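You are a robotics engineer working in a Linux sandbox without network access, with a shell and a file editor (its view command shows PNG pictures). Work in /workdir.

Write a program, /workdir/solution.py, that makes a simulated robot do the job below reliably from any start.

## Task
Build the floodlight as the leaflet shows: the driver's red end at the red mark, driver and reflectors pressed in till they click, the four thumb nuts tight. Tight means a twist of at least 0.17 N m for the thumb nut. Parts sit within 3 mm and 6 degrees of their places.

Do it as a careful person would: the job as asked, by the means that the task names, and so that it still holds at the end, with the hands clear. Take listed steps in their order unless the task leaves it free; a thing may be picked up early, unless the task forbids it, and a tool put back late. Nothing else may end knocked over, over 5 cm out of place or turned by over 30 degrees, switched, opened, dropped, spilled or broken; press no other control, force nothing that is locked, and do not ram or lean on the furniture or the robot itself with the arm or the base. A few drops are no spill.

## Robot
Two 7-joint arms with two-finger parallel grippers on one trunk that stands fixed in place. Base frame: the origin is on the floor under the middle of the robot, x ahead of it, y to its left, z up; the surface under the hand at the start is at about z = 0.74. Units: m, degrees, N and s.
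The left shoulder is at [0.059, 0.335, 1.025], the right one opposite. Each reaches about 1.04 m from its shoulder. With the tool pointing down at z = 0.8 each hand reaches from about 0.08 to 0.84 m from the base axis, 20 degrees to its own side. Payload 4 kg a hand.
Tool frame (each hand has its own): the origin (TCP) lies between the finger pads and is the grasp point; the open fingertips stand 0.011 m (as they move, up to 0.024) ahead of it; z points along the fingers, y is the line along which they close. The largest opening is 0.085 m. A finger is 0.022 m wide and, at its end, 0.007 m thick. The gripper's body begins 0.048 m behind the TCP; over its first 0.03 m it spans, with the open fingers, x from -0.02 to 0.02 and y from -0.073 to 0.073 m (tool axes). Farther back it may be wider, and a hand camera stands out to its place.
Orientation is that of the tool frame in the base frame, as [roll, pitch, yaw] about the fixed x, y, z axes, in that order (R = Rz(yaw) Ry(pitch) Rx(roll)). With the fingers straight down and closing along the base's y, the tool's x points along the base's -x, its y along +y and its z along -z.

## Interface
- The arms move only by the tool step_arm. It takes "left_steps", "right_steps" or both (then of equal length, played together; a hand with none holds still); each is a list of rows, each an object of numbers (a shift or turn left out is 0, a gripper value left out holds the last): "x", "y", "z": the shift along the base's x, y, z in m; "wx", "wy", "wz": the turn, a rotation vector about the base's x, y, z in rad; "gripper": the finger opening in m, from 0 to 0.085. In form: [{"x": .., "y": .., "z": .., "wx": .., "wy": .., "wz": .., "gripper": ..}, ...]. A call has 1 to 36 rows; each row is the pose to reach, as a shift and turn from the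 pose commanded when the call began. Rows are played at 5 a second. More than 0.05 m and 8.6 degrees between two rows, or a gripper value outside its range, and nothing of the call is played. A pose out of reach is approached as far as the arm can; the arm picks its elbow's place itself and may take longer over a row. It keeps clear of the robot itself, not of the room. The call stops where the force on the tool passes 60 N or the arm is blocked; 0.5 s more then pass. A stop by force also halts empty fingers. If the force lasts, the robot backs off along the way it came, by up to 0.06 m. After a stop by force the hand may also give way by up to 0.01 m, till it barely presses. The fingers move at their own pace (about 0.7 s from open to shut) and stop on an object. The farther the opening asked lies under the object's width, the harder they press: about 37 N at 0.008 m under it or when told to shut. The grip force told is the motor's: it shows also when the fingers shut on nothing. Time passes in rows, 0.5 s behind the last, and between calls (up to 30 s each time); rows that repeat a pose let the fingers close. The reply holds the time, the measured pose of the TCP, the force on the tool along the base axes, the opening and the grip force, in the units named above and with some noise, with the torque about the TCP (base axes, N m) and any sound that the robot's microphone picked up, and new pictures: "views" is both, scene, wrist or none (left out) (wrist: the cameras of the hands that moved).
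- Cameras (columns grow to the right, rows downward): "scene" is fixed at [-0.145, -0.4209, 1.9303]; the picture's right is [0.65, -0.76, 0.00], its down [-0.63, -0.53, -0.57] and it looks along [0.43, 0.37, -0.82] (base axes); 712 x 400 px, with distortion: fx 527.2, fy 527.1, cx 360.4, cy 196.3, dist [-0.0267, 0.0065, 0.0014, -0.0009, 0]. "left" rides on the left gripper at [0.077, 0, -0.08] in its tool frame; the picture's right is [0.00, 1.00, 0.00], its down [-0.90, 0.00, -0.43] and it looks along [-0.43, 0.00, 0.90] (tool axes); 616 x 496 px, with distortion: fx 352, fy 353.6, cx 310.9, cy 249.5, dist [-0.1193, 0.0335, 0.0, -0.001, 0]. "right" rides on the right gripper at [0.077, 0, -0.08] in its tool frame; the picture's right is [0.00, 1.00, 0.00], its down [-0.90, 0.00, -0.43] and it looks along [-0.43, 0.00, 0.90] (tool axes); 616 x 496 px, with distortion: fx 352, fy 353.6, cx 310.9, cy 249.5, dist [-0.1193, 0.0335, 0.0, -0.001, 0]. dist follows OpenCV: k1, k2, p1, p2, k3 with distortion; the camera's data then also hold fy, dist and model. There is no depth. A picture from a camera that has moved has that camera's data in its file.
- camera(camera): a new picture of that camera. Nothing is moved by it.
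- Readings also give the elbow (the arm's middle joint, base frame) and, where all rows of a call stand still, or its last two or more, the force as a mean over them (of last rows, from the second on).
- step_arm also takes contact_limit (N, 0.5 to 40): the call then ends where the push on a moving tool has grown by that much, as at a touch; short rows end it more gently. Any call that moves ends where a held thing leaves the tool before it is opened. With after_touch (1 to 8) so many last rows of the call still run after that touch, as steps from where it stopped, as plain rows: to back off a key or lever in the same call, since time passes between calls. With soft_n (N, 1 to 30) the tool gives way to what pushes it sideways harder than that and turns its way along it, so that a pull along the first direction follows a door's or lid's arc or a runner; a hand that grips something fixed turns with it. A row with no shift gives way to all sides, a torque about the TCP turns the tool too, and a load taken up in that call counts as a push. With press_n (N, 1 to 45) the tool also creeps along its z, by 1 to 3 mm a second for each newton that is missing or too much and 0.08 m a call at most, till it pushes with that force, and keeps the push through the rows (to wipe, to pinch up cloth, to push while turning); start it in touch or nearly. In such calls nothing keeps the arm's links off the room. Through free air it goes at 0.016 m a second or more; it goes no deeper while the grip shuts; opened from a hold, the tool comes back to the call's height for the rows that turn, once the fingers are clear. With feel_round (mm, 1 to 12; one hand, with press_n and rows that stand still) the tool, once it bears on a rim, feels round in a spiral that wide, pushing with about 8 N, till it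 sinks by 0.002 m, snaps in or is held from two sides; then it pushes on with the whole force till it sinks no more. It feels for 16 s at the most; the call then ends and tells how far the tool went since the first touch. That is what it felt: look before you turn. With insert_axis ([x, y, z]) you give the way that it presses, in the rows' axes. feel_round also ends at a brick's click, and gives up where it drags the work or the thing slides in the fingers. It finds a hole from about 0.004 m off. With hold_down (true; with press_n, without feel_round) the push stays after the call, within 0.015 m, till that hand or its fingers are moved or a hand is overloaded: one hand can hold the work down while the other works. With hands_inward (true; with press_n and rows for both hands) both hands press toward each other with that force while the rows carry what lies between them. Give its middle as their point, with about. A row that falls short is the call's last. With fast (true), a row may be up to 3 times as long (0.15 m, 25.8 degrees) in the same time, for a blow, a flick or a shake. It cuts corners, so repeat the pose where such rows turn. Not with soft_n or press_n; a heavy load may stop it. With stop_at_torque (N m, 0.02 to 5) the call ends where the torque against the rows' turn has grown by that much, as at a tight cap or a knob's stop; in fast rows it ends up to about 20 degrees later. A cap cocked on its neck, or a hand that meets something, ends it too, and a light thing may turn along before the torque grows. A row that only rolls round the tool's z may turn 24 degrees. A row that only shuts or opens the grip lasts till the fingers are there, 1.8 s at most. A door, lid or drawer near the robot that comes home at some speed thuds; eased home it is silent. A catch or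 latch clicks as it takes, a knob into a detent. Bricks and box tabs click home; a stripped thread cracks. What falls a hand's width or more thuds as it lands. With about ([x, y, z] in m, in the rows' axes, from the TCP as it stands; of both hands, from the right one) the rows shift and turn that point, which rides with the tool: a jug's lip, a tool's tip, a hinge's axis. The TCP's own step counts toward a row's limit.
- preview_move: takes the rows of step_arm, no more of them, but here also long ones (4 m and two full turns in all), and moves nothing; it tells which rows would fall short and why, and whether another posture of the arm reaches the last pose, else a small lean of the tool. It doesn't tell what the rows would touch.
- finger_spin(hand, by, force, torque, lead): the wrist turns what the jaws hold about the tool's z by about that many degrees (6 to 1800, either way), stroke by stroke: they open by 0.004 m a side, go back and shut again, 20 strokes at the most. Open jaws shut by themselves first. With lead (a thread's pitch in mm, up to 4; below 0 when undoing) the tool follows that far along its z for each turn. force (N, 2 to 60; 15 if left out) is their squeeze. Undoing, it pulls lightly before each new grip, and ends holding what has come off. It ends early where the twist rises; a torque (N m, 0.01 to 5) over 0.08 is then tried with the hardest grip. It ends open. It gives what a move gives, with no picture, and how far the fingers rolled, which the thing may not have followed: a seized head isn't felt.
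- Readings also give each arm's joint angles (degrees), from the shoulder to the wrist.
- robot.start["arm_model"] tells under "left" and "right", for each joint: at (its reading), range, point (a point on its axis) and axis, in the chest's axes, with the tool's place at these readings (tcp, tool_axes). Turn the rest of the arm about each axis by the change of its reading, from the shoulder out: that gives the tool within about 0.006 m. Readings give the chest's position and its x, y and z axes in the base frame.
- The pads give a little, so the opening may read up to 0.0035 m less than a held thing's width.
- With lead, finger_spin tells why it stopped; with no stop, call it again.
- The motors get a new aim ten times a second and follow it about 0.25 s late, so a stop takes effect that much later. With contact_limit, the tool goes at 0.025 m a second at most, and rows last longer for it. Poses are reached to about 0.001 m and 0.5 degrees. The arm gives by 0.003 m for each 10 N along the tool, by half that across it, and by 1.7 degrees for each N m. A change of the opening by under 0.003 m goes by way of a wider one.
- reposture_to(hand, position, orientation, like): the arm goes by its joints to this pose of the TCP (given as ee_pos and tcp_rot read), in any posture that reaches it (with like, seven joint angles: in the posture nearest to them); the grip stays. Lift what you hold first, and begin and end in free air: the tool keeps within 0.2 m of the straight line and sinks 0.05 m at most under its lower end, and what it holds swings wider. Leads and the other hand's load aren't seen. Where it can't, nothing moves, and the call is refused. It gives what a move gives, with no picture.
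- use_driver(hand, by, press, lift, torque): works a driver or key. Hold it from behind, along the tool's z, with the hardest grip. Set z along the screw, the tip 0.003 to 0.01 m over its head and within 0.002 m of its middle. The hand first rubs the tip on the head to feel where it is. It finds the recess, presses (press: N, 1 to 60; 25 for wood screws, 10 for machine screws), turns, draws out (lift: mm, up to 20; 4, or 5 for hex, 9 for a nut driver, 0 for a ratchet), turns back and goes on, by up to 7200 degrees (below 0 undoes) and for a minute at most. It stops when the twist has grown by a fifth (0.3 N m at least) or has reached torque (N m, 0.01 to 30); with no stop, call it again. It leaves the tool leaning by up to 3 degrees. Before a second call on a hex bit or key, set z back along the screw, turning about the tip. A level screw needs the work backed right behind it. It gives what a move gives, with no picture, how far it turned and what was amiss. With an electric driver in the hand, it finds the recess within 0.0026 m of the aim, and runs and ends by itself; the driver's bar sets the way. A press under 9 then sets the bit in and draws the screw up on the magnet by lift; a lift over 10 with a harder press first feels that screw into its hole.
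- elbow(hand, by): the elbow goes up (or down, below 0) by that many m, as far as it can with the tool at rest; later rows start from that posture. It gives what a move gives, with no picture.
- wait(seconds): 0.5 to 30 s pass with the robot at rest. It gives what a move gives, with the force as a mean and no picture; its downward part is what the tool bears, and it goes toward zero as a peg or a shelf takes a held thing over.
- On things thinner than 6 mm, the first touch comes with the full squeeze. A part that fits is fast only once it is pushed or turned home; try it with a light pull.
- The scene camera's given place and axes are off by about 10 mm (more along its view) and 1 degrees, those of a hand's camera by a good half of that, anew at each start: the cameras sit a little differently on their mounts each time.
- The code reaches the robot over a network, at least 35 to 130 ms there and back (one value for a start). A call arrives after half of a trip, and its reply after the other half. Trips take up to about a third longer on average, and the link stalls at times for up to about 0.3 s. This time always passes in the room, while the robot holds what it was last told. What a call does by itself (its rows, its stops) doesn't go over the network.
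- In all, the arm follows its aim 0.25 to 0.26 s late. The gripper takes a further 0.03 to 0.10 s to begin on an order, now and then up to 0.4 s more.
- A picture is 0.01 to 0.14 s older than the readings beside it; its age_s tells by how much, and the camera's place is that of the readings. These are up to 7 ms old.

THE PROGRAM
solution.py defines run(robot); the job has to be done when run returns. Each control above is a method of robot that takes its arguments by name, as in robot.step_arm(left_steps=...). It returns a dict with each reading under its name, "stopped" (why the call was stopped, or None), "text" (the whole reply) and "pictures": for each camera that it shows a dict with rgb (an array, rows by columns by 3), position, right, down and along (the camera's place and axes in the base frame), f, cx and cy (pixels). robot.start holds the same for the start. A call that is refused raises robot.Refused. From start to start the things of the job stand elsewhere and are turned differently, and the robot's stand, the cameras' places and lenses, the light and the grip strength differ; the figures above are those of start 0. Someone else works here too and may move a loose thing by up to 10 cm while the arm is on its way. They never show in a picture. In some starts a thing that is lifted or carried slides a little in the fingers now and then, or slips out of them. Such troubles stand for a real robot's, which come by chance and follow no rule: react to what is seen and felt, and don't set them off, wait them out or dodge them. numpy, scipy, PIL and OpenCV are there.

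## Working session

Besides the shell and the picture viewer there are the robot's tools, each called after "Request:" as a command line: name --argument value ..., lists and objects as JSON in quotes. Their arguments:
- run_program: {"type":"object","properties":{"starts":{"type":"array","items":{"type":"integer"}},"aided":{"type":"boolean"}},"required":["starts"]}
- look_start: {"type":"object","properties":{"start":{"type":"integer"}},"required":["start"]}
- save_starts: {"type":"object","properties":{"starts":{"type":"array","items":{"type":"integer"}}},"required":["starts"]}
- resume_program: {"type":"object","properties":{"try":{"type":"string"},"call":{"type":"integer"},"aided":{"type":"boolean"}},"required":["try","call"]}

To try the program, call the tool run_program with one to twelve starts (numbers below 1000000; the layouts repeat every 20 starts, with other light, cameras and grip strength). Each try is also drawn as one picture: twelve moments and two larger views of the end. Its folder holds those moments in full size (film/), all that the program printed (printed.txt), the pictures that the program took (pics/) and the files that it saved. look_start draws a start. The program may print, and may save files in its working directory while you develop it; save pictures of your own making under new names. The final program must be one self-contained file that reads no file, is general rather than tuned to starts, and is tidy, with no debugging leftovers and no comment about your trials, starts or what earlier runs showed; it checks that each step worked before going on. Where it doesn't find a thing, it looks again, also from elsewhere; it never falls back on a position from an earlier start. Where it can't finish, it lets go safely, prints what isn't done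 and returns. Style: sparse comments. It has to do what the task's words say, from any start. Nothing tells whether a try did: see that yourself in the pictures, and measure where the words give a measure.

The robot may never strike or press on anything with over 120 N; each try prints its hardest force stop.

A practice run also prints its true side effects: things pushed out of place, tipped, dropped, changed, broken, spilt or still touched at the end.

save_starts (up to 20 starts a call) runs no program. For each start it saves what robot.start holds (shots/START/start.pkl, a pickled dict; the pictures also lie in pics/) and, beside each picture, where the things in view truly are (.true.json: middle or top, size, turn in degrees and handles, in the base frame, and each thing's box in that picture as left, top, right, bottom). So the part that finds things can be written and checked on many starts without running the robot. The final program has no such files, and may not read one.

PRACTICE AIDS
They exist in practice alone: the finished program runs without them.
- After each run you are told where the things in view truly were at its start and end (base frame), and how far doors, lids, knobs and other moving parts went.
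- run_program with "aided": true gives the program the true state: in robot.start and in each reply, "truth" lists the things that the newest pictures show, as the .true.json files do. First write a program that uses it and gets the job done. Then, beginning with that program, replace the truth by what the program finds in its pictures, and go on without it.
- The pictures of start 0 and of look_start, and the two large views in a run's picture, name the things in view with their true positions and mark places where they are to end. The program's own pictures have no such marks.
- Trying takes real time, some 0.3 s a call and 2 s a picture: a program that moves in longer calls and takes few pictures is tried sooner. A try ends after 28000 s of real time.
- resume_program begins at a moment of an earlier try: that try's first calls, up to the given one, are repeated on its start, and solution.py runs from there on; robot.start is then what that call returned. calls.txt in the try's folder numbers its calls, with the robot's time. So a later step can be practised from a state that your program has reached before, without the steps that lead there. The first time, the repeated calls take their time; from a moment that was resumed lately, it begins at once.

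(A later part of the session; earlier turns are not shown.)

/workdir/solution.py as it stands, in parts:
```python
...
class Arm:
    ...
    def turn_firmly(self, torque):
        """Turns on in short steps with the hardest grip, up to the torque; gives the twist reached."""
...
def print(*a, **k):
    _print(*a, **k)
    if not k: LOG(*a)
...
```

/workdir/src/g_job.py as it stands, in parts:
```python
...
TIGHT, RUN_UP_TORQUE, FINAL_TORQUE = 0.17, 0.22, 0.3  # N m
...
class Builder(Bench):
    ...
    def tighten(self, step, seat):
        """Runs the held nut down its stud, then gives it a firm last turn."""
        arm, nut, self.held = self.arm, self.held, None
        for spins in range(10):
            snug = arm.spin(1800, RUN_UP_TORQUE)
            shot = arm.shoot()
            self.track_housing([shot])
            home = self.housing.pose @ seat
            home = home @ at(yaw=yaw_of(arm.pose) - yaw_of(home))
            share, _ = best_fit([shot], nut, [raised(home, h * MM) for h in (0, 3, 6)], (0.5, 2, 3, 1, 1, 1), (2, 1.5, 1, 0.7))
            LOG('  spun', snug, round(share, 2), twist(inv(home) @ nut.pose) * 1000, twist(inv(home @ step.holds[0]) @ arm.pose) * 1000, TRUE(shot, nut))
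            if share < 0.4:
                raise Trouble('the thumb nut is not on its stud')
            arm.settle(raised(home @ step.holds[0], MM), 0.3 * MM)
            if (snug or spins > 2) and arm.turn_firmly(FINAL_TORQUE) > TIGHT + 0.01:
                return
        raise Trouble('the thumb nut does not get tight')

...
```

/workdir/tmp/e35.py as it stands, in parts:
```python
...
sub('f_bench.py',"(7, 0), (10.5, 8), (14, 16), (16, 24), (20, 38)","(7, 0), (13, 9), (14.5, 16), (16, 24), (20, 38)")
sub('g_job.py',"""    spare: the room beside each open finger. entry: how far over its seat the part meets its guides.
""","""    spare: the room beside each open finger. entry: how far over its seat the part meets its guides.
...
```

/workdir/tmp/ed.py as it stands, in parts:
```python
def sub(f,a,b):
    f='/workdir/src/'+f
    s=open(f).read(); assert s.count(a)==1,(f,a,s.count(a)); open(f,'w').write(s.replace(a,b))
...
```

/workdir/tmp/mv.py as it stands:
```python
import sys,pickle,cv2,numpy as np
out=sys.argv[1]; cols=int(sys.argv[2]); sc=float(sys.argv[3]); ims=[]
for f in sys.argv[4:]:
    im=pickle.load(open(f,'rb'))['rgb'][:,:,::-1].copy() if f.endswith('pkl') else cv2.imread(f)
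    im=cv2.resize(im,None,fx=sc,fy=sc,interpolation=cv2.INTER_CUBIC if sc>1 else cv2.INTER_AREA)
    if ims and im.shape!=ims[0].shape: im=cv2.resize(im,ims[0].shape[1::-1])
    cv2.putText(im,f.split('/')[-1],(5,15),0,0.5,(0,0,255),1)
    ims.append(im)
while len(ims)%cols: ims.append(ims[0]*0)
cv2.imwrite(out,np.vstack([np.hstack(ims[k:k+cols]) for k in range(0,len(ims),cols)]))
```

```bash
cd /workdir; sed -E "s/stopped in row.*\['heard/['heard/" runs/036_start84/log.txt | cut -c1-100; grep -v -E "cand|stage" runs/032_start85/log.txt | sed -n '/^driver/,/^LED/p' | cut -c1-130 | head -42
```

```text
A latch has let go: pressing the reflector again.
  housing 0.74 477 [ 0.4  0.2 -0.2 -0.4  0.3  1.2]
  before 0.79 [ -0.2  -0.2   0.6 -22.1  22.   -0. ]
  gap 0.0413 32.4 [ 0.2 -0.5  0.8]
A latch has let go: pressing the reflector again.
  housing 0.66 475 [-0.2 -0.3  0.1 -0.3 -0.2 -2.9]
  before 0.49 [  1.    0.4   0.2   8.5 -62.4   0.2]
  gap 0.0417 32.2 [-0.3  0.2  0.6]
A latch has let go: pressing the reflector again.
  housing 0.61 392 [-0.1 -0.1  0.1 -0.1 -0.3  2.8]
  before 0.14 [  0.4   0.4   1.    5.3 -22.9   0.1]
Not pressed: the reflector is no longer between the fingers.
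A latch has let go: pressing the driver again.
  housing 0.66 461 [ 0.2  0.2  0.1  0.2 -0.4  0.5]
  before 0.87 [ 0.2  0.   0.2 -5.4  0.3 -3.2]
  !! 355 None ['heard: snap']
  gap 0.0261 32.3 [0.3 0.7 0.2]
latched 4 0
taken
Not done: seal frame, cover, thumb nut, thumb nut, thumb nut, thumb nut.
driver left 1.75 call 55
  grasp cost 1.75 wind 136 room 0.015
  seen 0.87 290 [ 597.9 -116.6  745.4] 95.1 tilt 0.7 
  grasp cost 1.85 wind 135 room 0.009
  before 0.9 [ 0.1 -0.4  0.  -5.1  4.2  0.1]
  gap 0.0259 38.8 [ 0.9 -1.2  1. ]
  held 26 0.82 [ 0.5  0.1 -0.2 -0.5 12.1 -3.9] 
  !! 69 stopped in row 8 (left hand): the held thing left the tool; the commanded pose is now the measured one ['stopped in row 8 
Looking again: the left hand lost its part.
  housing 0.83 2352 [-0.3  0.1 -0.1  0.   0.3  0.2]
stock [('hou', 491, 201, 739), ('sea', 381, 505, 758), ('cov', 599, 570, 754), ('dri', 595, -113, 749), ('LED', 495, 8, 752), ('LE
  doubtful [array([ 595.2, -112.7,  749.3])] oddments [[0.25, 0.21], [0.25, 0.25], [0.25, 0.34], [0.25, 0.61], [0.3, -0.04], [0.41
  examined [ 595.4 -113.1  757.4] [39, 40, 41, 42, 43] 1.12 (0, array([ 598.1, -116.5,  758.1]), '')
driver left 1.72 call 109
  grasp cost 1.72 wind 135 room 0.011
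  seen 0.86 286 [ 597.5 -115.8  745.5] 94.9 tilt 1.1 
  grasp cost 1.77 wind 135 room 0.009
  before 0.22 [-1.  -0.6  0.4 -3.  16.7 -5.8]
Looking again: the driver is no longer between the fingers.
  housing 0.87 2300 [0.2 0.6 0.1 0.2 0.3 0.9]
stock [('hou', 492, 200, 739), ('sea', 381, 505, 757), ('cov', 599, 570, 754), ('dri', 594, -53, 746), ('LED', 495, -66, 754), ('L
  doubtful [] oddments [[0.27, 0.8], [0.29, -0.12], [0.51, -0.89], [0.57, -0.53], [0.55, -0.89], [0.59, 0.5], [0.6, -0.79], [0.6, 
driver left 0.4 call 147
  grasp cost 0.4 wind 131 room 0.012
  seen 0.86 287 [592.6 -50.8 745.2] 94.8 tilt 0.5 
  grasp cost 0.63 wind 131 room 0.009
  before 0.87 [-0.3 -0.1  0.5  0.2  2.7  0.3]
  gap 0.0261 39.0 [ 0.7  0.2 -0.2]
  held 62 0.8 [-0.6 -0.6  0.3 -1.1 17.   0.5] 
  held 63 0.82 [  0.2   0.   -3.3   0.6 -11.9  -0.1] 
  housing 0.91 351 [ 0.1 -0.9  0.1  0.  -0.2 -1.6]
  held 64 0.88 [ 0.1 -0.  -0.  -0.1 -1.4 -1.2] 
  housing 0.91 224 [-0.1 -0.   0.1  0.2 -0.1 -0.5]
  held 65 0.88 [ 0.   0.  -0.   0.1 -0.2  0.1] 
  housing 0.93 199 [ 0.1  0.3 -0.   0.1 -0.   0.4]
  !! 181 stopped in row 19 (left hand): the force on the tool changed by as much as was asked; the commanded pose now lies on the 
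  housing 0.87 143 [ 0.  -0.2  0.1  0.1  0.  -0.4]
  pressed 0 [-0.2  0.2  0.6  2.7 -0.1  1.9] [-4.   0.6 11.2] True
  housing 0.92 395 [-0.   0.5 -0.2  0.2 -0.4  0.6]
  seated 0.84 144 [-0.3  0.1  0.2  2.3  9.9  1.8] 
LED module left 0.12 call 188
```

```bash
cd /workdir/tmp; python3 - <<'E'
from ed import *
sub('g_job.py',"""            if (snug or spins > 2) and arm.turn_firmly(FINAL_TORQUE) > TIGHT + 0.01:
                return
""","""            torque = arm.turn_firmly(FINAL_TORQUE) if snug or spins > 2 else 0
            if torque > TIGHT + 0.01:
                print(f'A thumb nut is tight at {torque:.2f} N m.')
                return
""")
E
cd ..; ./build.sh final; rm -rf tmp/src_037; cp -r src tmp/src_037; wc solution.py; grep -n -E "LOG|TRUE\(|CALLS|open\(|pickle|truth" solution.py; python3 -m pyflakes solution.py 2>&1 | head; awk 'length>140' solution.py | wc -l; sed -n '/    def fetch/,/    def look_closely/p;/    def press_again/,$p' solution.py; head -c 600 runs/032_start81/calls.txt
```

```text
 1713 11300 88041 solution.py
python3.13: No module named pyflakes
0
    def fetch(self, step, seat, things):
        """Grips one of the things with a hand that can take it to the seat, laying it ready first if need be."""
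        things = [t for t in things if beside(self.housing, t.middle) < 0] or things
        for _ in range(7):
            cost, arm, thing, bound_for = self.assign(step, seat, things)
            if cost < np.inf:
                self.use(arm)
                self.look_closely(step, thing, self.plan_grip(step, bound_for, thing))
                hold = self.plan_grip(step, bound_for, thing)
                cost = self.pick_option(arm, step, thing, hold)[0]
            other_cost, *grip = self.awkward_grip(step, thing) if cost > 7 and not step.shape.large else [np.inf]
            if other_cost + 5 < cost:
                things = [self.lay_ready(step, seat, thing, *grip)]
            elif cost < np.inf:
                self.grasp(step, thing, thing.pose @ hold, step.opening, step.hover)
                if bound_for is seat:
                    return
                self.set_aside(step, seat)
                things = [thing]
        raise Trouble(f'no hand can take the {step.shape.name} to its seat')

    def plan_grip(self, step, seat, thing):
        *_, turn, hold = self.choose(step, seat, [thing], [self.arm])
        thing.pose = thing.pose @ at(yaw=turn)
        return hold

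    def look_closely(self, step, thing, hold):
    def press_again(self, step, thing):
        (_, way), arm, hold = min(((self.place_option(arm, step, thing.seat, hold), arm, hold)
                                   for arm in self.arms for hold in step.holds), key=lambda option: option[0])
        grip, opening = thing.seat @ at(yaw=way) @ hold, step.width + step.release
        self.use(arm)
        self.travel(self.aloft(raised(self.housing.pose @ grip, 0.05)), opening)
        if not self.track_housing([arm.shoot()]):
            self.look_again(step, 0)
            self.use(arm)
        try:
            self.grasp(step, thing, self.housing.pose @ grip, opening, step.hover)
            arm.press(LATCH_FORCE)
            arm.press(1)
        except Trouble as trouble:
            print(f'Not pressed: {trouble}.')
        self.let_go(step.release)

    def unlatched(self):
        return sum(t.shape in (DRIVER, CUP) for t in self.built) > self.left.latched + self.right.latched

    def secure_latches(self):
        """After a pop, presses the latched parts, the latest first, till one clicks in again."""
        for thing, step in itertools.product(self.built[::-1] * 2, STEPS):
            if step.clicks and step.shape is thing.shape and self.unlatched():
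                print(f'A latch has let go: pressing the {thing.shape.name} again.')
                self.press_again(step, thing)

    def open_seats(self):
        return [(step, seat) for step in STEPS for seat in step.seats
                if not any(t.shape is step.shape and apart(t.seat, seat) < 0.01 for t in self.built)]

    def build(self):
        self.survey()
        for step, seat in self.open_seats():
            if step.shape is CUP:
                module = min((t for t in self.built if t.shape is MODULE), key=lambda t: apart(t.seat, seat))
                seat = at(*module.seat[:2, 3], seat[2, 3])
            self.fit(step, seat)
            if step.shape in (DRIVER, MODULE, CUP):
                self.secure_latches()

    def withdraw(self):
        """Lowers what is still held onto whatever is under it and takes the hand away."""
        if self.held:
            self.arm.feel(raised(self.arm.pose, TABLE - self.arm.pose[2, 3]), 3, 2 * MM)
        if self.arm and self.ground:
            self.let_go()
            self.travel(self.arm.rest, OPEN)


def run(robot):
    builder = Builder(robot)
    for stage in (builder.build, builder.withdraw):
        try:
            stage()
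        except (Trouble, robot.Refused) as trouble:
            print(f'Stopped: {trouble}.')
    missing = [step.shape.name for step, _ in builder.open_seats()]
    if builder.unlatched():
        missing.append('a latch that was heard to let go')
    print('Not done: ' + ', '.join(missing) + '.' if missing else 'The floodlight is built.')
1 1.2 s step_arm
2 2.5 s step_arm
3 6.5 s step_arm
4 9.6 s reposture_to
5 10.8 s step_arm
6 13.8 s reposture_to
7 13.9 s camera
8 16.5 s reposture_to
9 16.6 s camera
10 19.6 s reposture_to
11 19.8 s camera
12 22.2 s reposture_to
13 22.3 s camera
14 24.2 s reposture_to
15 24.4 s camera
16 26.5 s reposture_to
17 26.6 s camera
18 29.1 s step_arm
19 30.4 s step_arm
20 33.1 s reposture_to
21 33.2 s camera
22 36.0 s reposture_to
23 36.1 s camera
24 38.8 s reposture_to
25 38.9 s camera
26 41.6 s reposture_to
27 41.7 s camera
28 43.9 s reposture_to
29 44.0 s camera
30 46.1 s reposture_to
31 46.2 s cam
```

```bash
cd /workdir; md5sum solution.py
```

```text
1a402e6f41f207363d4fc2c896367e60  solution.py
```

Request:
run_program --starts '[91,92,93,94,95,96,97,98,99,100]'

```text
start 91: the program ran to its end; ended at 2795 s after 1034 calls; force stops 0; side effects: none; picture: runs/037_start91/film.png
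truly, at the start (base frame, m): floodlight housing middle [0.404, 0.124, 0.772], turned -88.0 degrees; led module middle [0.445, -0.043, 0.759], turned -90.0 degrees; led module middle [0.445, -0.115, 0.759], turned -90.0 degrees; led module middle [0.445, -0.187, 0.759], turned -90.0 degrees; seal frame middle [0.316, 0.421, 0.76], turned -94.0 degrees; glazed cover middle [0.479, 0.41, 0.778], turned -94.0 degrees; led driver middle [0.504, -0.066, 0.758], turned -85.0 degrees; reflector cup middle [0.266, -0.29, 0.749], turned -2.0 degrees; reflector cup middle [0.27, 0.051, 0.749], turned 5.0 degrees; reflector cup middle [0.381, -0.266, 0.749], turned -9.0 degrees; thumb nut middle [0.392, -0.047, 0.754], turned -27.0 degrees; thumb nut middle [0.342, -0.092, 0.754], turned -53.0 degrees; thumb nut middle [0.4, -0.165, 0.754], turned 89.0 degrees; thumb nut middle [0.462, -0.324, 0.748], turned 12.0 degrees; address label middle [0.545, -0.395, 0.815], turned -90.0 degrees; label feeder middle [0.571, -0.395, 0.777], turned -90.0 degrees
truly, at the end (base frame, m): floodlight housing middle [0.404, 0.124, 0.772], turned -88.0 degrees; led module middle [0.37, 0.073, 0.763], turned -87.0 degrees; led module middle [0.366, 0.173, 0.763], turned 94.0 degrees; led module middle [0.368, 0.122, 0.763], turned -87.0 degrees; seal frame middle [0.39, 0.123, 0.788], turned -87.0 degrees; glazed cover middle [0.39, 0.124, 0.811], turned -87.0 degrees; led driver middle [0.426, 0.125, 0.77], turned -88.0 degrees; reflector cup middle [0.366, 0.173, 0.776], turned 47.0 degrees; reflector cup middle [0.37, 0.073, 0.776], turned 52.0 degrees; reflector cup middle [0.368, 0.122, 0.776], turned 8.0 degrees; thumb nut middle [0.378, 0.013, 0.753], turned 54.0 degrees; thumb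 nut middle [0.454, 0.04, 0.805], turned -4.0 degrees; thumb nut middle [0.325, 0.207, 0.805], turned 120.0 degrees; thumb nut middle [0.447, 0.212, 0.805], turned -5.0 degrees; floodlight parts board middle [0.407, -0.116, 0.747], turned -89.0 degrees; red banana plug middle [0.469, -0.71, 0.746], turned 0.0 degrees
Looking again: the left hand lost its part.
A thumb nut is tight at 0.23 N m.
Looking again: the right hand lost its part.
Looking again: the left arm fell short of a pose.
A thumb nut is tight at 0.24 N m.
Looking again: the right hand lost its part.
A thumb nut is tight at 0.26 N m.
Looking again: the fingers met something beside the thumb nut.
Looking again: the fingers met something beside the thumb nut.
Looking again: the fingers met something beside the thumb nut.
Looking again: the left arm fell short of a pose.
Looking again: the left arm fell short of a pose.
Looking again: the left arm fell short of a pose.
Looking again: the left arm fell short of a pose.
Looking again: the left arm fell short of a pose.
Looking again: the left arm fell short of a pose.
Looking again: the left arm fell short of a pose.
Looking again: the left arm fell short of a pose.
Looking again: the left arm fell short of a pose.
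Stopped: the thumb nut could not be fitted.
Stopped: the left arm fell short of a pose.
Not done: thumb nut.

start 92: the program ran to its end; ended at 1744 s after 580 calls; force stops 0; side effects: none; picture: runs/037_start92/film.png
truly, at the start (base frame, m): floodlight housing middle [0.546, 0.185, 0.772], turned -89.0 degrees; led module middle [0.545, 0.007, 0.759], turned -90.0 degrees; led module middle [0.545, -0.065, 0.759], turned -90.0 degrees; led module middle [0.545, -0.137, 0.759], turned -90.0 degrees; seal frame middle [0.41, 0.451, 0.76], turned -90.0 degrees; glazed cover middle [0.601, 0.413, 0.778], turned 86.0 degrees; led driver middle [0.61, -0.026, 0.758], turned 84.0 degrees; reflector cup middle [0.402, -0.251, 0.749], turned -16.0 degrees; reflector cup middle [0.609, -0.221, 0.749], turned 38.0 degrees; reflector cup middle [0.363, -0.022, 0.755], turned -65.0 degrees; thumb nut middle [0.465, 0.032, 0.754], turned 145.0 degrees; thumb nut middle [0.468, -0.065, 0.754], turned -23.0 degrees; thumb nut middle [0.426, -0.089, 0.754], turned 4.0 degrees; thumb nut middle [0.484, -0.22, 0.748], turned -112.0 degrees; floodlight parts board middle [0.505, -0.065, 0.747], turned -90.0 degrees; address label middle [0.645, -0.345, 0.815], turned -90.0 degrees
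truly, at the end (base frame, m): floodlight housing middle [0.546, 0.183, 0.772], turned -89.0 degrees; led module middle [0.51, 0.233, 0.763], turned -89.0 degrees; led module middle [0.51, 0.183, 0.763], turned -89.0 degrees; led module middle [0.511, 0.133, 0.763], turned -90.0 degrees; seal frame middle [0.532, 0.184, 0.788], turned -89.0 degrees; glazed cover middle [0.532, 0.184, 0.811], turned 91.0 degrees; led driver middle [0.568, 0.184, 0.77], turned -89.0 degrees; reflector cup middle [0.51, 0.183, 0.776], turned 15.0 degrees; reflector cup middle [0.511, 0.133, 0.776], turned 47.0 degrees; reflector cup middle [0.51, 0.233, 0.776], turned -41.0 degrees; thumb nut middle [0.473, 0.096, 0.805], turned 168.0 degrees; thumb nut middle [0.47, 0.268, 0.805], turned 37.0 degrees; thumb nut middle [0.594, 0.098, 0.805], turned 38.0 degrees; thumb nut middle [0.592, 0.27, 0.805], turned -49.0 degrees; floodlight cover board middle [0.486, 0.451, 0.749], turned -90.0 degrees; red banana plug middle [0.569, -0.661, 0.746], turned 0.0 degrees
A thumb nut is tight at 0.18 N m.
A thumb nut is tight at 0.21 N m.
A thumb nut is tight at 0.23 N m.
A thumb nut is tight at 0.20 N m.
The floodlight is built.

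start 93: the program ran to its end; ended at 2003 s after 722 calls; force stops 0; side effects: none; picture: runs/037_start93/film.png
truly, at the start (base frame, m): floodlight housing middle [0.495, 0.176, 0.772], turned -85.0 degrees; led module middle [0.495, 0.007, 0.759], turned -90.0 degrees; led module middle [0.495, -0.065, 0.759], turned -90.0 degrees; led module middle [0.495, -0.137, 0.759], turned -90.0 degrees; seal frame middle [0.37, 0.502, 0.76], turned -89.0 degrees; glazed cover middle [0.561, 0.468, 0.778], turned -78.0 degrees; led driver middle [0.567, -0.065, 0.758], turned -90.0 degrees; reflector cup middle [0.316, 0.106, 0.749], turned 33.0 degrees; reflector cup middle [0.284, -0.204, 0.749], turned -96.0 degrees; reflector cup middle [0.356, 0.021, 0.755], turned -129.0 degrees; thumb nut middle [0.289, 0.168, 0.748], turned -90.0 degrees; thumb nut middle [0.347, -0.038, 0.754], turned 90.0 degrees; thumb nut middle [0.389, -0.078, 0.754], turned 72.0 degrees; thumb nut middle [0.277, -0.138, 0.748], turned 178.0 degrees; floodlight leaflet middle [0.787, 0.229, 0.873], turned -89.0 degrees; address label middle [0.595, -0.345, 0.815], turned -90.0 degrees
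truly, at the end (base frame, m): floodlight housing middle [0.492, 0.185, 0.772], turned -85.0 degrees; led module middle [0.451, 0.232, 0.763], turned -85.0 degrees; led module middle [0.456, 0.182, 0.763], turned -85.0 degrees; led module middle [0.461, 0.132, 0.763], turned -85.0 degrees; seal frame middle [0.478, 0.183, 0.788], turned -85.0 degrees; glazed cover middle [0.477, 0.185, 0.811], turned -85.0 degrees; led driver middle [0.514, 0.187, 0.77], turned -85.0 degrees; reflector cup middle [0.461, 0.132, 0.776], turned -36.0 degrees; reflector cup middle [0.451, 0.232, 0.776], turned -53.0 degrees; reflector cup middle [0.456, 0.182, 0.776], turned -108.0 degrees; thumb nut middle [0.531, 0.275, 0.805], turned -36.0 degrees; thumb nut middle [0.546, 0.104, 0.805], turned 125.0 degrees; thumb nut middle [0.409, 0.264, 0.805], turned 128.0 degrees; thumb nut middle [0.425, 0.093, 0.805], turned -88.0 degrees; floodlight cover board middle [0.446, 0.503, 0.749], turned -89.0 degrees; red banana plug middle [0.519, -0.661, 0.746], turned 0.0 degrees
Looking again: the reflector is no longer between the fingers.
Looking again: the seal frame has turned in the fingers.
A thumb nut is tight at 0.32 N m.
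A thumb nut is tight at 0.36 N m.
A thumb nut is tight at 0.42 N m.
A thumb nut is tight at 0.31 N m.
The floodlight is built.

start 94: the program ran to its end; ended at 1759 s after 587 calls; force stops 0; side effects: none; picture: runs/037_start94/film.png
truly, at the start (base frame, m): floodlight housing middle [0.467, 0.196, 0.772], turned 155.0 degrees; led module middle [0.545, 0.007, 0.759], turned -90.0 degrees; led module middle [0.545, -0.065, 0.759], turned -90.0 degrees; led module middle [0.545, -0.137, 0.759], turned -90.0 degrees; seal frame middle [0.405, 0.483, 0.76], turned -89.0 degrees; glazed cover middle [0.607, 0.533, 0.778], turned 88.0 degrees; led driver middle [0.617, -0.065, 0.758], turned -90.0 degrees; reflector cup middle [0.514, -0.238, 0.749], turned 172.0 degrees; reflector cup middle [0.431, -0.058, 0.755], turned 0.0 degrees; reflector cup middle [0.424, -0.155, 0.755], turned -89.0 degrees; thumb nut middle [0.435, 0.004, 0.754], turned 122.0 degrees; thumb nut middle [0.355, -0.031, 0.754], turned -15.0 degrees; thumb nut middle [0.328, -0.103, 0.748], turned -105.0 degrees; thumb nut middle [0.433, -0.224, 0.748], turned -133.0 degrees; floodlight cover board middle [0.481, 0.485, 0.749], turned -89.0 degrees; floodlight parts board middle [0.505, -0.065, 0.747], turned -90.0 degrees
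truly, at the end (base frame, m): floodlight housing middle [0.467, 0.196, 0.772], turned 155.0 degrees; led module middle [0.528, 0.209, 0.763], turned -25.0 degrees; led module middle [0.482, 0.229, 0.763], turned -25.0 degrees; led module middle [0.437, 0.25, 0.763], turned -25.0 degrees; seal frame middle [0.472, 0.21, 0.788], turned -25.0 degrees; glazed cover middle [0.473, 0.21, 0.811], turned 155.0 degrees; led driver middle [0.457, 0.177, 0.77], turned 155.0 degrees; reflector cup middle [0.437, 0.25, 0.776], turned -108.0 degrees; reflector cup middle [0.482, 0.229, 0.776], turned 80.0 degrees; reflector cup middle [0.528, 0.209, 0.776], turned -1.0 degrees; thumb nut middle [0.369, 0.19, 0.805], turned 143.0 degrees; thumb nut middle [0.525, 0.118, 0.805], turned 21.0 degrees; thumb nut middle [0.42, 0.301, 0.805], turned 24.0 degrees; thumb nut middle [0.576, 0.229, 0.805], turned -91.0 degrees; floodlight cover board middle [0.481, 0.485, 0.749], turned -89.0 degrees; red banana plug middle [0.569, -0.66, 0.746], turned 0.0 degrees
A thumb nut is tight at 0.42 N m.
A thumb nut is tight at 0.35 N m.
A thumb nut is tight at 0.34 N m.
A thumb nut is tight at 0.33 N m.
The floodlight is built.

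start 95: the program ran to its end; ended at 1819 s after 642 calls; force stops 0; side effects: none; picture: runs/037_start95/film.png
truly, at the start (base frame, m): floodlight housing middle [0.507, 0.035, 0.772], turned -175.0 degrees; led module middle [0.496, -0.136, 0.759], turned -91.0 degrees; led module middle [0.495, -0.208, 0.759], turned -91.0 degrees; led module middle [0.493, -0.28, 0.759], turned -91.0 degrees; seal frame middle [0.384, 0.323, 0.76], turned -85.0 degrees; glazed cover middle [0.547, 0.337, 0.778], turned -85.0 degrees; led driver middle [0.587, -0.178, 0.758], turned -74.0 degrees; reflector cup middle [0.71, -0.214, 0.749], turned -11.0 degrees; reflector cup middle [0.453, -0.431, 0.749], turned -25.0 degrees; reflector cup middle [0.423, -0.362, 0.749], turned 11.0 degrees; thumb nut middle [0.398, -0.136, 0.754], turned -144.0 degrees; thumb nut middle [0.347, -0.178, 0.754], turned 89.0 degrees; thumb nut middle [0.386, -0.238, 0.754], turned -75.0 degrees; thumb nut middle [0.356, -0.414, 0.748], turned -125.0 degrees; address label middle [0.595, -0.495, 0.815], turned -90.0 degrees; floodlight leaflet middle [0.772, 0.091, 0.873], turned -97.0 degrees
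truly, at the end (base frame, m): floodlight housing middle [0.507, 0.035, 0.772], turned -175.0 degrees; led module middle [0.554, 0.075, 0.763], turned 5.0 degrees; led module middle [0.505, 0.071, 0.763], turned 5.0 degrees; led module middle [0.455, 0.067, 0.763], turned 5.0 degrees; seal frame middle [0.506, 0.05, 0.788], turned -175.0 degrees; glazed cover middle [0.507, 0.05, 0.811], turned -175.0 degrees; led driver middle [0.509, 0.013, 0.77], turned -175.0 degrees; reflector cup middle [0.455, 0.067, 0.776], turned 137.0 degrees; reflector cup middle [0.554, 0.075, 0.776], turned 114.0 degrees; reflector cup middle [0.505, 0.071, 0.776], turned 142.0 degrees; thumb nut middle [0.597, -0.004, 0.805], turned -132.0 degrees; thumb nut middle [0.415, 0.103, 0.805], turned 131.0 degrees; thumb nut middle [0.587, 0.117, 0.805], turned -29.0 degrees; thumb nut middle [0.426, -0.019, 0.805], turned -56.0 degrees; address label middle [0.595, -0.495, 0.815], turned -90.0 degrees; label feeder middle [0.621, -0.495, 0.777], turned -90.0 degrees
A thumb nut is tight at 0.31 N m.
A thumb nut is tight at 0.25 N m.
A thumb nut is tight at 0.25 N m.
A thumb nut is tight at 0.24 N m.
The floodlight is built.

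start 96: the program ran to its end; ended at 1815 s after 659 calls; force stops 0; side effects: none; picture: runs/037_start96/film.png
truly, at the start (base frame, m): floodlight housing middle [0.369, 0.154, 0.772], turned -109.0 degrees; led module middle [0.435, -0.056, 0.759], turned -91.0 degrees; led module middle [0.435, -0.128, 0.759], turned -91.0 degrees; led module middle [0.434, -0.2, 0.759], turned -91.0 degrees; seal frame middle [0.317, 0.433, 0.76], turned -88.0 degrees; glazed cover middle [0.481, 0.437, 0.778], turned -88.0 degrees; led driver middle [0.589, -0.152, 0.752], turned 75.0 degrees; reflector cup middle [0.541, 0.193, 0.749], turned -20.0 degrees; reflector cup middle [0.308, -0.307, 0.749], turned -127.0 degrees; reflector cup middle [0.35, -0.136, 0.755], turned 59.0 degrees; thumb nut middle [0.388, -0.068, 0.754], turned -82.0 degrees; thumb nut middle [0.253, -0.095, 0.754], turned -40.0 degrees; thumb nut middle [0.286, -0.153, 0.754], turned 89.0 degrees; thumb nut middle [0.361, -0.221, 0.754], turned 33.0 degrees; address label middle [0.545, -0.395, 0.815], turned -90.0 degrees; label feeder middle [0.571, -0.395, 0.777], turned -90.0 degrees
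truly, at the end (base frame, m): floodlight housing middle [0.369, 0.152, 0.772], turned -109.0 degrees; led module middle [0.318, 0.116, 0.763], turned -109.0 degrees; led module middle [0.351, 0.21, 0.763], turned -109.0 degrees; led module middle [0.335, 0.164, 0.763], turned -109.0 degrees; seal frame middle [0.356, 0.156, 0.788], turned -109.0 degrees; glazed cover middle [0.355, 0.157, 0.811], turned -108.0 degrees; led driver middle [0.389, 0.145, 0.77], turned -109.0 degrees; reflector cup middle [0.351, 0.21, 0.776], turned -54.0 degrees; reflector cup middle [0.318, 0.116, 0.776], turned -109.0 degrees; reflector cup middle [0.335, 0.164, 0.776], turned 71.0 degrees; thumb nut middle [0.325, 0.257, 0.805], turned -41.0 degrees; thumb nut middle [0.44, 0.218, 0.805], turned 11.0 degrees; thumb nut middle [0.386, 0.055, 0.805], turned 99.0 degrees; thumb nut middle [0.27, 0.094, 0.805], turned 86.0 degrees; floodlight cover board middle [0.393, 0.435, 0.749], turned -88.0 degrees; red banana plug middle [0.469, -0.71, 0.746], turned 0.0 degrees
A thumb nut is tight at 0.30 N m.
A thumb nut is tight at 0.37 N m.
A thumb nut is tight at 0.31 N m.
A thumb nut is tight at 0.32 N m.
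The floodlight is built.

start 97: the program ran to its end; ended at 1787 s after 589 calls; force stops 0; side effects: none; picture: runs/037_start97/film.png
truly, at the start (base frame, m): floodlight housing middle [0.481, 0.262, 0.772], turned 2.0 degrees; led module middle [0.495, 0.057, 0.759], turned -90.0 degrees; led module middle [0.495, -0.015, 0.759], turned -90.0 degrees; led module middle [0.495, -0.087, 0.759], turned -90.0 degrees; seal frame middle [0.364, 0.518, 0.76], turned -84.0 degrees; glazed cover middle [0.568, 0.498, 0.778], turned -85.0 degrees; led driver middle [0.572, 0.019, 0.758], turned -48.0 degrees; reflector cup middle [0.341, -0.188, 0.749], turned 39.0 degrees; reflector cup middle [0.429, 0.058, 0.755], turned 164.0 degrees; reflector cup middle [0.561, -0.099, 0.755], turned -177.0 degrees; thumb nut middle [0.336, 0.135, 0.748], turned 56.0 degrees; thumb nut middle [0.338, 0.048, 0.754], turned -65.0 degrees; thumb nut middle [0.347, -0.042, 0.754], turned 90.0 degrees; thumb nut middle [0.474, -0.166, 0.748], turned 53.0 degrees; address label middle [0.595, -0.295, 0.815], turned -90.0 degrees; label feeder middle [0.621, -0.295, 0.777], turned -90.0 degrees
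truly, at the end (base frame, m): floodlight housing middle [0.479, 0.262, 0.772], turned 3.0 degrees; led module middle [0.531, 0.229, 0.763], turned 3.0 degrees; led module middle [0.432, 0.224, 0.763], turned 3.0 degrees; led module middle [0.481, 0.225, 0.763], turned 3.0 degrees; seal frame middle [0.481, 0.247, 0.788], turned 3.0 degrees; glazed cover middle [0.479, 0.248, 0.811], turned 3.0 degrees; led driver middle [0.478, 0.284, 0.77], turned 3.0 degrees; reflector cup middle [0.432, 0.224, 0.776], turned 163.0 degrees; reflector cup middle [0.531, 0.229, 0.776], turned -125.0 degrees; reflector cup middle [0.481, 0.225, 0.776], turned -77.0 degrees; thumb nut middle [0.391, 0.305, 0.805], turned 101.0 degrees; thumb nut middle [0.397, 0.183, 0.805], turned -36.0 degrees; thumb nut middle [0.563, 0.313, 0.805], turned 150.0 degrees; thumb nut middle [0.569, 0.191, 0.805], turned 84.0 degrees; floodlight cover board middle [0.44, 0.526, 0.749], turned -84.0 degrees; red banana plug middle [0.519, -0.611, 0.746], turned 0.0 degrees
Looking again: the reflector is no longer between the fingers.
A thumb nut is tight at 0.38 N m.
A thumb nut is tight at 0.31 N m.
A thumb nut is tight at 0.32 N m.
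A thumb nut is tight at 0.32 N m.
The floodlight is built.

start 98: the program ran to its end; ended at 1816 s after 624 calls; force stops 0; side effects: none; picture: runs/037_start98/film.png
truly, at the start (base frame, m): floodlight housing middle [0.521, 0.176, 0.772], turned -96.0 degrees; led module middle [0.495, 0.007, 0.759], turned -90.0 degrees; led module middle [0.495, -0.065, 0.759], turned -90.0 degrees; led module middle [0.495, -0.137, 0.759], turned -90.0 degrees; seal frame middle [0.397, 0.519, 0.76], turned -93.0 degrees; glazed cover middle [0.593, 0.573, 0.777], turned -6.0 degrees; led driver middle [0.575, -0.084, 0.758], turned 52.0 degrees; reflector cup middle [0.373, -0.253, 0.749], turned -103.0 degrees; reflector cup middle [0.315, 0.188, 0.749], turned 20.0 degrees; reflector cup middle [0.443, -0.209, 0.749], turned 39.0 degrees; thumb nut middle [0.293, 0.106, 0.748], turned 81.0 degrees; thumb nut middle [0.313, -0.061, 0.754], turned -166.0 degrees; thumb nut middle [0.306, -0.13, 0.754], turned -177.0 degrees; thumb nut middle [0.278, -0.181, 0.748], turned 31.0 degrees; address label middle [0.595, -0.345, 0.815], turned -90.0 degrees; label feeder middle [0.621, -0.345, 0.777], turned -90.0 degrees
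truly, at the end (base frame, m): floodlight housing middle [0.521, 0.177, 0.772], turned -96.0 degrees; led module middle [0.491, 0.23, 0.763], turned -96.0 degrees; led module middle [0.485, 0.18, 0.763], turned -96.0 degrees; led module middle [0.479, 0.131, 0.763], turned -96.0 degrees; seal frame middle [0.507, 0.179, 0.788], turned -96.0 degrees; glazed cover middle [0.507, 0.179, 0.811], turned -96.0 degrees; led driver middle [0.543, 0.175, 0.77], turned -96.0 degrees; reflector cup middle [0.485, 0.18, 0.776], turned -80.0 degrees; reflector cup middle [0.491, 0.23, 0.776], turned 13.0 degrees; reflector cup middle [0.479, 0.131, 0.776], turned 56.0 degrees; thumb nut middle [0.559, 0.086, 0.805], turned 97.0 degrees; thumb nut middle [0.576, 0.257, 0.805], turned -49.0 degrees; thumb nut middle [0.437, 0.099, 0.805], turned -152.0 degrees; thumb nut middle [0.455, 0.27, 0.805], turned 124.0 degrees; floodlight cover board middle [0.472, 0.515, 0.749], turned -93.0 degrees; red banana plug middle [0.519, -0.66, 0.746], turned 0.0 degrees
A thumb nut is tight at 0.37 N m.
A thumb nut is tight at 0.33 N m.
A thumb nut is tight at 0.30 N m.
A thumb nut is tight at 0.38 N m.
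The floodlight is built.

start 99: the program ran to its end; ended at 1819 s after 625 calls; force stops 0; side effects: none; picture: runs/037_start99/film.png
truly, at the start (base frame, m): floodlight housing middle [0.387, 0.201, 0.772], turned 19.0 degrees; led module middle [0.455, 0.021, 0.759], turned -93.0 degrees; led module middle [0.451, -0.051, 0.759], turned -93.0 degrees; led module middle [0.448, -0.123, 0.759], turned -93.0 degrees; seal frame middle [0.325, 0.508, 0.76], turned -89.0 degrees; glazed cover middle [0.54, 0.589, 0.775], turned -18.0 degrees; led driver middle [0.526, -0.076, 0.758], turned -104.0 degrees; reflector cup middle [0.388, -0.117, 0.755], turned -176.0 degrees; reflector cup middle [0.294, -0.248, 0.749], turned -41.0 degrees; reflector cup middle [0.277, -0.017, 0.755], turned -89.0 degrees; thumb nut middle [0.354, 0.016, 0.754], turned 58.0 degrees; thumb nut middle [0.388, -0.055, 0.754], turned -42.0 degrees; thumb nut middle [0.302, -0.071, 0.754], turned 87.0 degrees; thumb nut middle [0.271, -0.119, 0.754], turned -72.0 degrees; address label middle [0.545, -0.345, 0.815], turned -90.0 degrees; floodlight parts board middle [0.411, -0.049, 0.747], turned -93.0 degrees
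truly, at the end (base frame, m): floodlight housing middle [0.386, 0.201, 0.772], turned 20.0 degrees; led module middle [0.352, 0.151, 0.763], turned -160.0 degrees; led module middle [0.399, 0.167, 0.763], turned -160.0 degrees; led module middle [0.446, 0.185, 0.763], turned 20.0 degrees; seal frame middle [0.391, 0.189, 0.788], turned -160.0 degrees; glazed cover middle [0.391, 0.188, 0.811], turned -160.0 degrees; led driver middle [0.379, 0.222, 0.77], turned 20.0 degrees; reflector cup middle [0.399, 0.167, 0.776], turned 136.0 degrees; reflector cup middle [0.352, 0.151, 0.776], turned -73.0 degrees; reflector cup middle [0.446, 0.185, 0.776], turned -129.0 degrees; thumb nut middle [0.331, 0.101, 0.805], turned 73.0 degrees; thumb nut middle [0.289, 0.216, 0.805], turned 7.0 degrees; thumb nut middle [0.451, 0.274, 0.805], turned 147.0 degrees; thumb nut middle [0.493, 0.16, 0.805], turned 43.0 degrees; floodlight cover board middle [0.401, 0.509, 0.749], turned -89.0 degrees; red banana plug middle [0.469, -0.66, 0.746], turned 0.0 degrees
A thumb nut is tight at 0.35 N m.
A thumb nut is tight at 0.33 N m.
A thumb nut is tight at 0.35 N m.
A thumb nut is tight at 0.36 N m.
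The floodlight is built.

start 100: the program ran to its end; ended at 1944 s after 639 calls; force stops 0; side effects: none; picture: runs/037_start100/film.png
truly, at the start (base frame, m): floodlight housing middle [0.363, 0.185, 0.772], turned 4.0 degrees; led module middle [0.445, -0.021, 0.759], turned -90.0 degrees; led module middle [0.444, -0.093, 0.759], turned -90.0 degrees; led module middle [0.444, -0.165, 0.759], turned -90.0 degrees; seal frame middle [0.342, 0.429, 0.76], turned -75.0 degrees; glazed cover middle [0.501, 0.471, 0.778], turned -75.0 degrees; led driver middle [0.373, -0.113, 0.758], turned -99.0 degrees; reflector cup middle [0.369, -0.021, 0.755], turned 90.0 degrees; reflector cup middle [0.366, -0.286, 0.749], turned 167.0 degrees; reflector cup middle [0.621, -0.139, 0.749], turned 123.0 degrees; thumb nut middle [0.333, 0.057, 0.748], turned -43.0 degrees; thumb nut middle [0.32, -0.018, 0.754], turned -164.0 degrees; thumb nut middle [0.259, -0.061, 0.754], turned 18.0 degrees; thumb nut middle [0.253, -0.171, 0.754], turned 68.0 degrees; address label middle [0.545, -0.395, 0.815], turned -90.0 degrees; label feeder middle [0.571, -0.395, 0.777], turned -90.0 degrees
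truly, at the end (base frame, m): floodlight housing middle [0.363, 0.185, 0.772], turned 4.0 degrees; led module middle [0.416, 0.153, 0.763], turned 5.0 degrees; led module middle [0.366, 0.149, 0.763], turned 5.0 degrees; led module middle [0.316, 0.145, 0.763], turned 5.0 degrees; seal frame middle [0.365, 0.17, 0.788], turned -175.0 degrees; glazed cover middle [0.364, 0.17, 0.811], turned -175.0 degrees; led driver middle [0.361, 0.207, 0.77], turned 4.0 degrees; reflector cup middle [0.416, 0.153, 0.776], turned 139.0 degrees; reflector cup middle [0.316, 0.145, 0.776], turned -76.0 degrees; reflector cup middle [0.366, 0.149, 0.776], turned -134.0 degrees; thumb nut middle [0.283, 0.103, 0.805], turned -27.0 degrees; thumb nut middle [0.445, 0.238, 0.805], turned -133.0 degrees; thumb nut middle [0.274, 0.225, 0.805], turned -34.0 degrees; thumb nut middle [0.455, 0.117, 0.805], turned 114.0 degrees; floodlight cover board middle [0.416, 0.449, 0.749], turned -75.0 degrees; red banana plug middle [0.469, -0.71, 0.746], turned 0.0 degrees
Looking again: the right hand lost its part.
A thumb nut is tight at 0.39 N m.
A thumb nut is tight at 0.33 N m.
A thumb nut is tight at 0.33 N m.
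A thumb nut is tight at 0.36 N m.
The floodlight is built.
```

```bash
cd /workdir; cp solution.py tmp/solution_037.py; awk 'NR>=880' runs/037_start91/calls.txt | awk '{printf "%s:%s:%s ", $1,$2,substr($4,1,4)} END{print ""}'; ls runs/037_start91/pics | grep png | tail -50 | tr '\n' ' '; tail -3 runs/037_start91/printed.txt
```

```text
880:2405.6:fing 881:2405.7:came 882:2406.9:step 883:2408.1:step 884:2409.2:step 885:2410.4:step 886:2458.5:fing 887:2458.6:came 888:2459.8:step 889:2461.4:step 890:2462.6:step 891:2463.9:step 892:2465.0:step 893:2466.2:step 894:2467.4:step 895:2468.6:step 896:2470.5:step 897:2471.7:step 898:2472.8:step 899:2474.0:step 900:2476.2:step 901:2478.3:step 902:2480.3:step 903:2480.4:came 904:2489.6:step 905:2497.6:step 906:2501.8:step 907:2503.0:step 908:2504.2:step 909:2504.2:came 910:2508.5:step 911:2510.1:wait 912:2512.3:step 913:2515.1:step 914:2517.6:step 915:2521.0:repo 916:2521.1:came 917:2523.9:repo 918:2523.9:came 919:2526.6:repo 920:2526.6:came 921:2529.2:repo 922:2529.3:came 923:2531.4:repo 924:2531.5:came 925:2533.6:repo 926:2533.7:came 927:2537.9:step 928:2539.6:step 929:2541.7:repo 930:2541.8:came 931:2544.3:repo 932:2544.4:came 933:2547.3:repo 934:2547.4:came 935:2549.7:repo 936:2549.8:came 937:2551.8:repo 938:2551.9:came 939:2553.8:repo 940:2553.9:came 941:2568.1:step 942:2568.1:came 943:2572.5:step 944:2572.6:came 945:2577.0:step 946:2577.0:came 947:2581.4:step 948:2581.5:came 949:2587.7:step 950:2587.8:came 951:2608.7:step 952:2611.9:repo 953:2618.9:step 954:2622.4:step 955:2623.6:step 956:2624.8:step 957:2624.9:came 958:2629.6:step 959:2631.2:wait 960:2633.3:step 961:2635.9:step 962:2638.5:step 963:2641.5:repo 964:2641.6:came 965:2644.3:repo 966:2644.3:came 967:2646.8:repo 968:2646.9:came 969:2649.3:repo 970:2649.4:came 971:2651.3:repo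 972:2651.3:came 973:2653.6:repo 974:2653.7:came 975:2657.5:step 976:2658.7:step 977:2661.7:repo 978:2661.7:came 979:2664.0:repo 980:2664.1:came 981:2666.8:repo 982:2666.9:came 983:2669.4:repo 984:2669.5:came 985:2671.4:repo 986:2671.5:came 987:2674.0:repo 988:2674.1:came 989:2686.3:step 990:2686.4:came 991:2690.0:step 992:2690.1:came 993:2694.5:step 994:2694.6:came 995:2698.9:step 996:2699.0:came 997:2705.2:step 998:2705.3:came 999:2717.2:step 1000:2717.3:came 1001:2721.7:step 1002:2721.7:came 1003:2726.1:step 1004:2726.2:came 1005:2730.6:step 1006:2730.6:came 1007:2736.8:step 1008:2736.9:came 1009:2753.7:step 1010:2757.7:step 1011:2758.8:step 1012:2758.9:came 1013:2762.8:step 1014:2764.4:wait 1015:2766.6:step 1016:2769.1:step 1017:2771.1:step 1018:2772.7:wait 1019:2773.8:step 1020:2775.4:wait 1021:2776.6:step 1022:2778.1:wait 1023:2779.3:step 1024:2780.9:wait 1025:2782.2:step 1026:2783.8:wait 1027:2785.2:step 1028:2786.7:wait 1029:2787.9:step 1030:2789.5:wait 1031:2790.4:step 1032:2792.0:wait 1033:2793.6:step 1034:2794.5:step 
819_left.png 821_left.png 823_left.png 825_left.png 827_left.png 830_right.png 832_right.png 834_right.png 836_right.png 838_right.png 843_left.png 845_left.png 847_left.png 849_left.png 851_left.png 855_left.png 870_right.png 873_right.png 875_right.png 877_right.png 879_right.png 882_right.png 895_right.png 897_right.png 899_right.png 901_right.png 903_right.png 907_left.png 909_left.png 913_left.png 920_left.png 922_left.png 924_left.png 928_left.png 938_left.png 941_left.png 948_left.png 964_left.png 970_right.png 977_right.png 979_right.png 981_right.png 983_right.png 985_right.png 987_right.png 991_left.png 993_left.png 995_left.png 997_left.png 999_left.png Stopped: the thumb nut could not be fitted.
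Stopped: the left arm fell short of a pose.
Not done: thumb nut.
```

View /workdir/runs/037_start91/film.png

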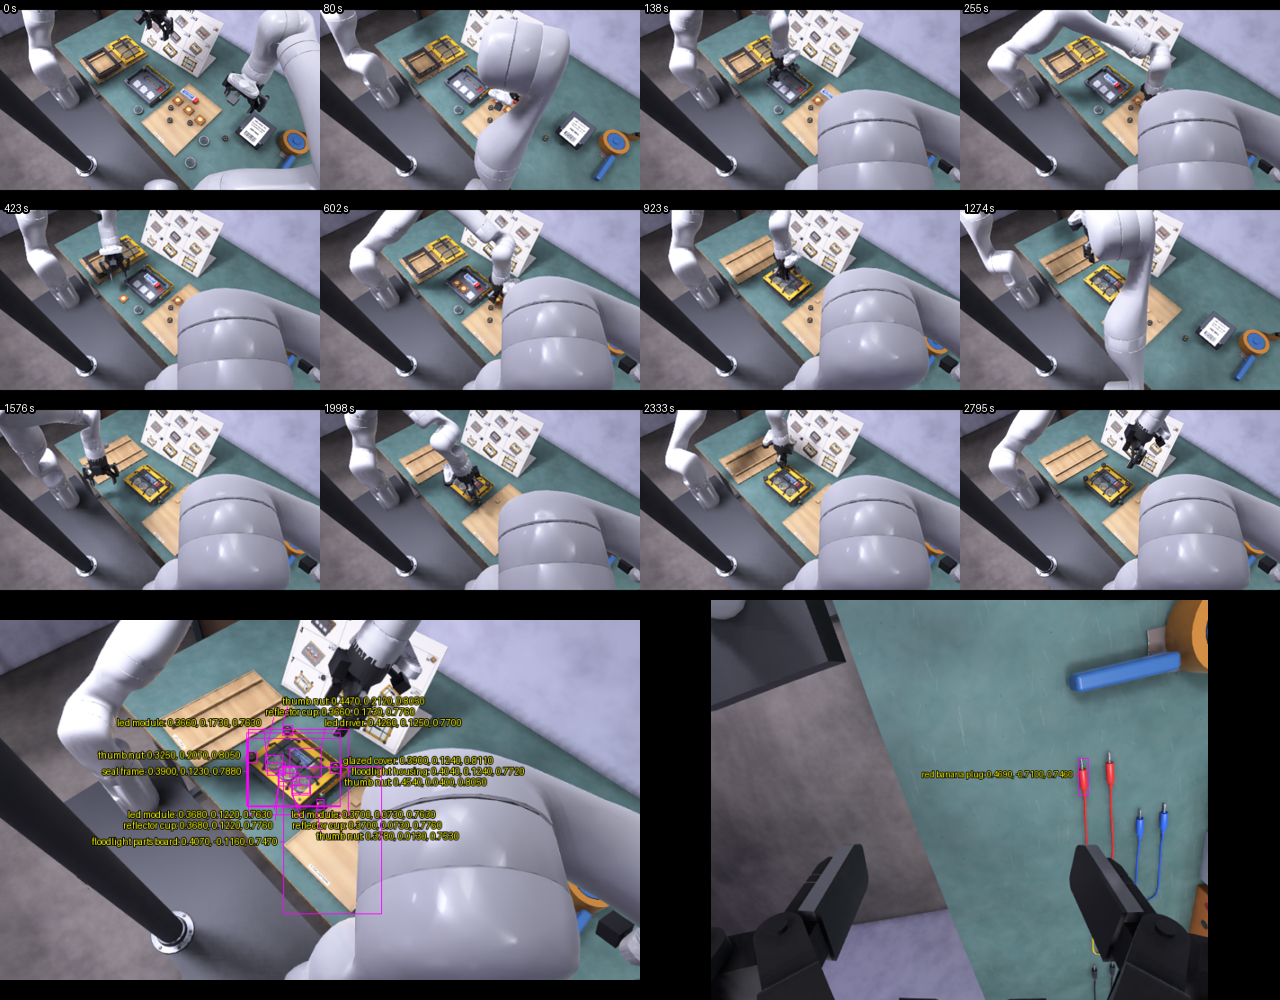

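```bash
cd /workdir; ls runs/037_start91/pics | grep png | sort -n | tail -62 | tr '\n' ' '; cat runs/037_start91/pics/999_left.json | head -c 600
```

```text
875_right.png 877_right.png 879_right.png 882_right.png 895_right.png 897_right.png 899_right.png 901_right.png 903_right.png 907_left.png 909_left.png 913_left.png 920_left.png 922_left.png 924_left.png 928_left.png 938_left.png 941_left.png 948_left.png 964_left.png 970_right.png 977_right.png 979_right.png 981_right.png 983_right.png 985_right.png 987_right.png 991_left.png 993_left.png 995_left.png 997_left.png 999_left.png 1001_left.png 1003_left.png 1005_left.png 1007_left.png 1009_left.png 1011_left.png 1019_right.png 1026_right.png 1028_right.png 1030_right.png 1032_right.png 1034_right.png 1036_right.png 1040_left.png 1042_left.png 1044_left.png 1046_left.png 1048_left.png 1050_left.png 1052_left.png 1054_left.png 1056_left.png 1058_left.png 1060_left.png 1062_left.png 1064_left.png 1066_left.png 1068_left.png 1070_left.png 1075_left.png {"position": [0.5503, 0.2229, 1.1502], "right": [-1.0, -0.0045, 0.0023], "down": [-0.003, 0.9034, 0.4288], "along": [-0.004, 0.4288, -0.9034], "f": 352.0, "cx": 310.9, "cy": 249.5, "fy": 353.6, "dist": [-0.1193, 0.0335, 0.0, -0.001, 0], "model": "radial", "age_s": 0.072}
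```

```bash
cd /workdir/runs/037_start91/pics; python3 /workdir/tmp/mv.py /workdir/tmp/a.png 3 0.9 970_right.png 1019_right.png 1075_left.png 1062_left.png 1066_left.png 1070_left.png
```

```text
(no output)
```

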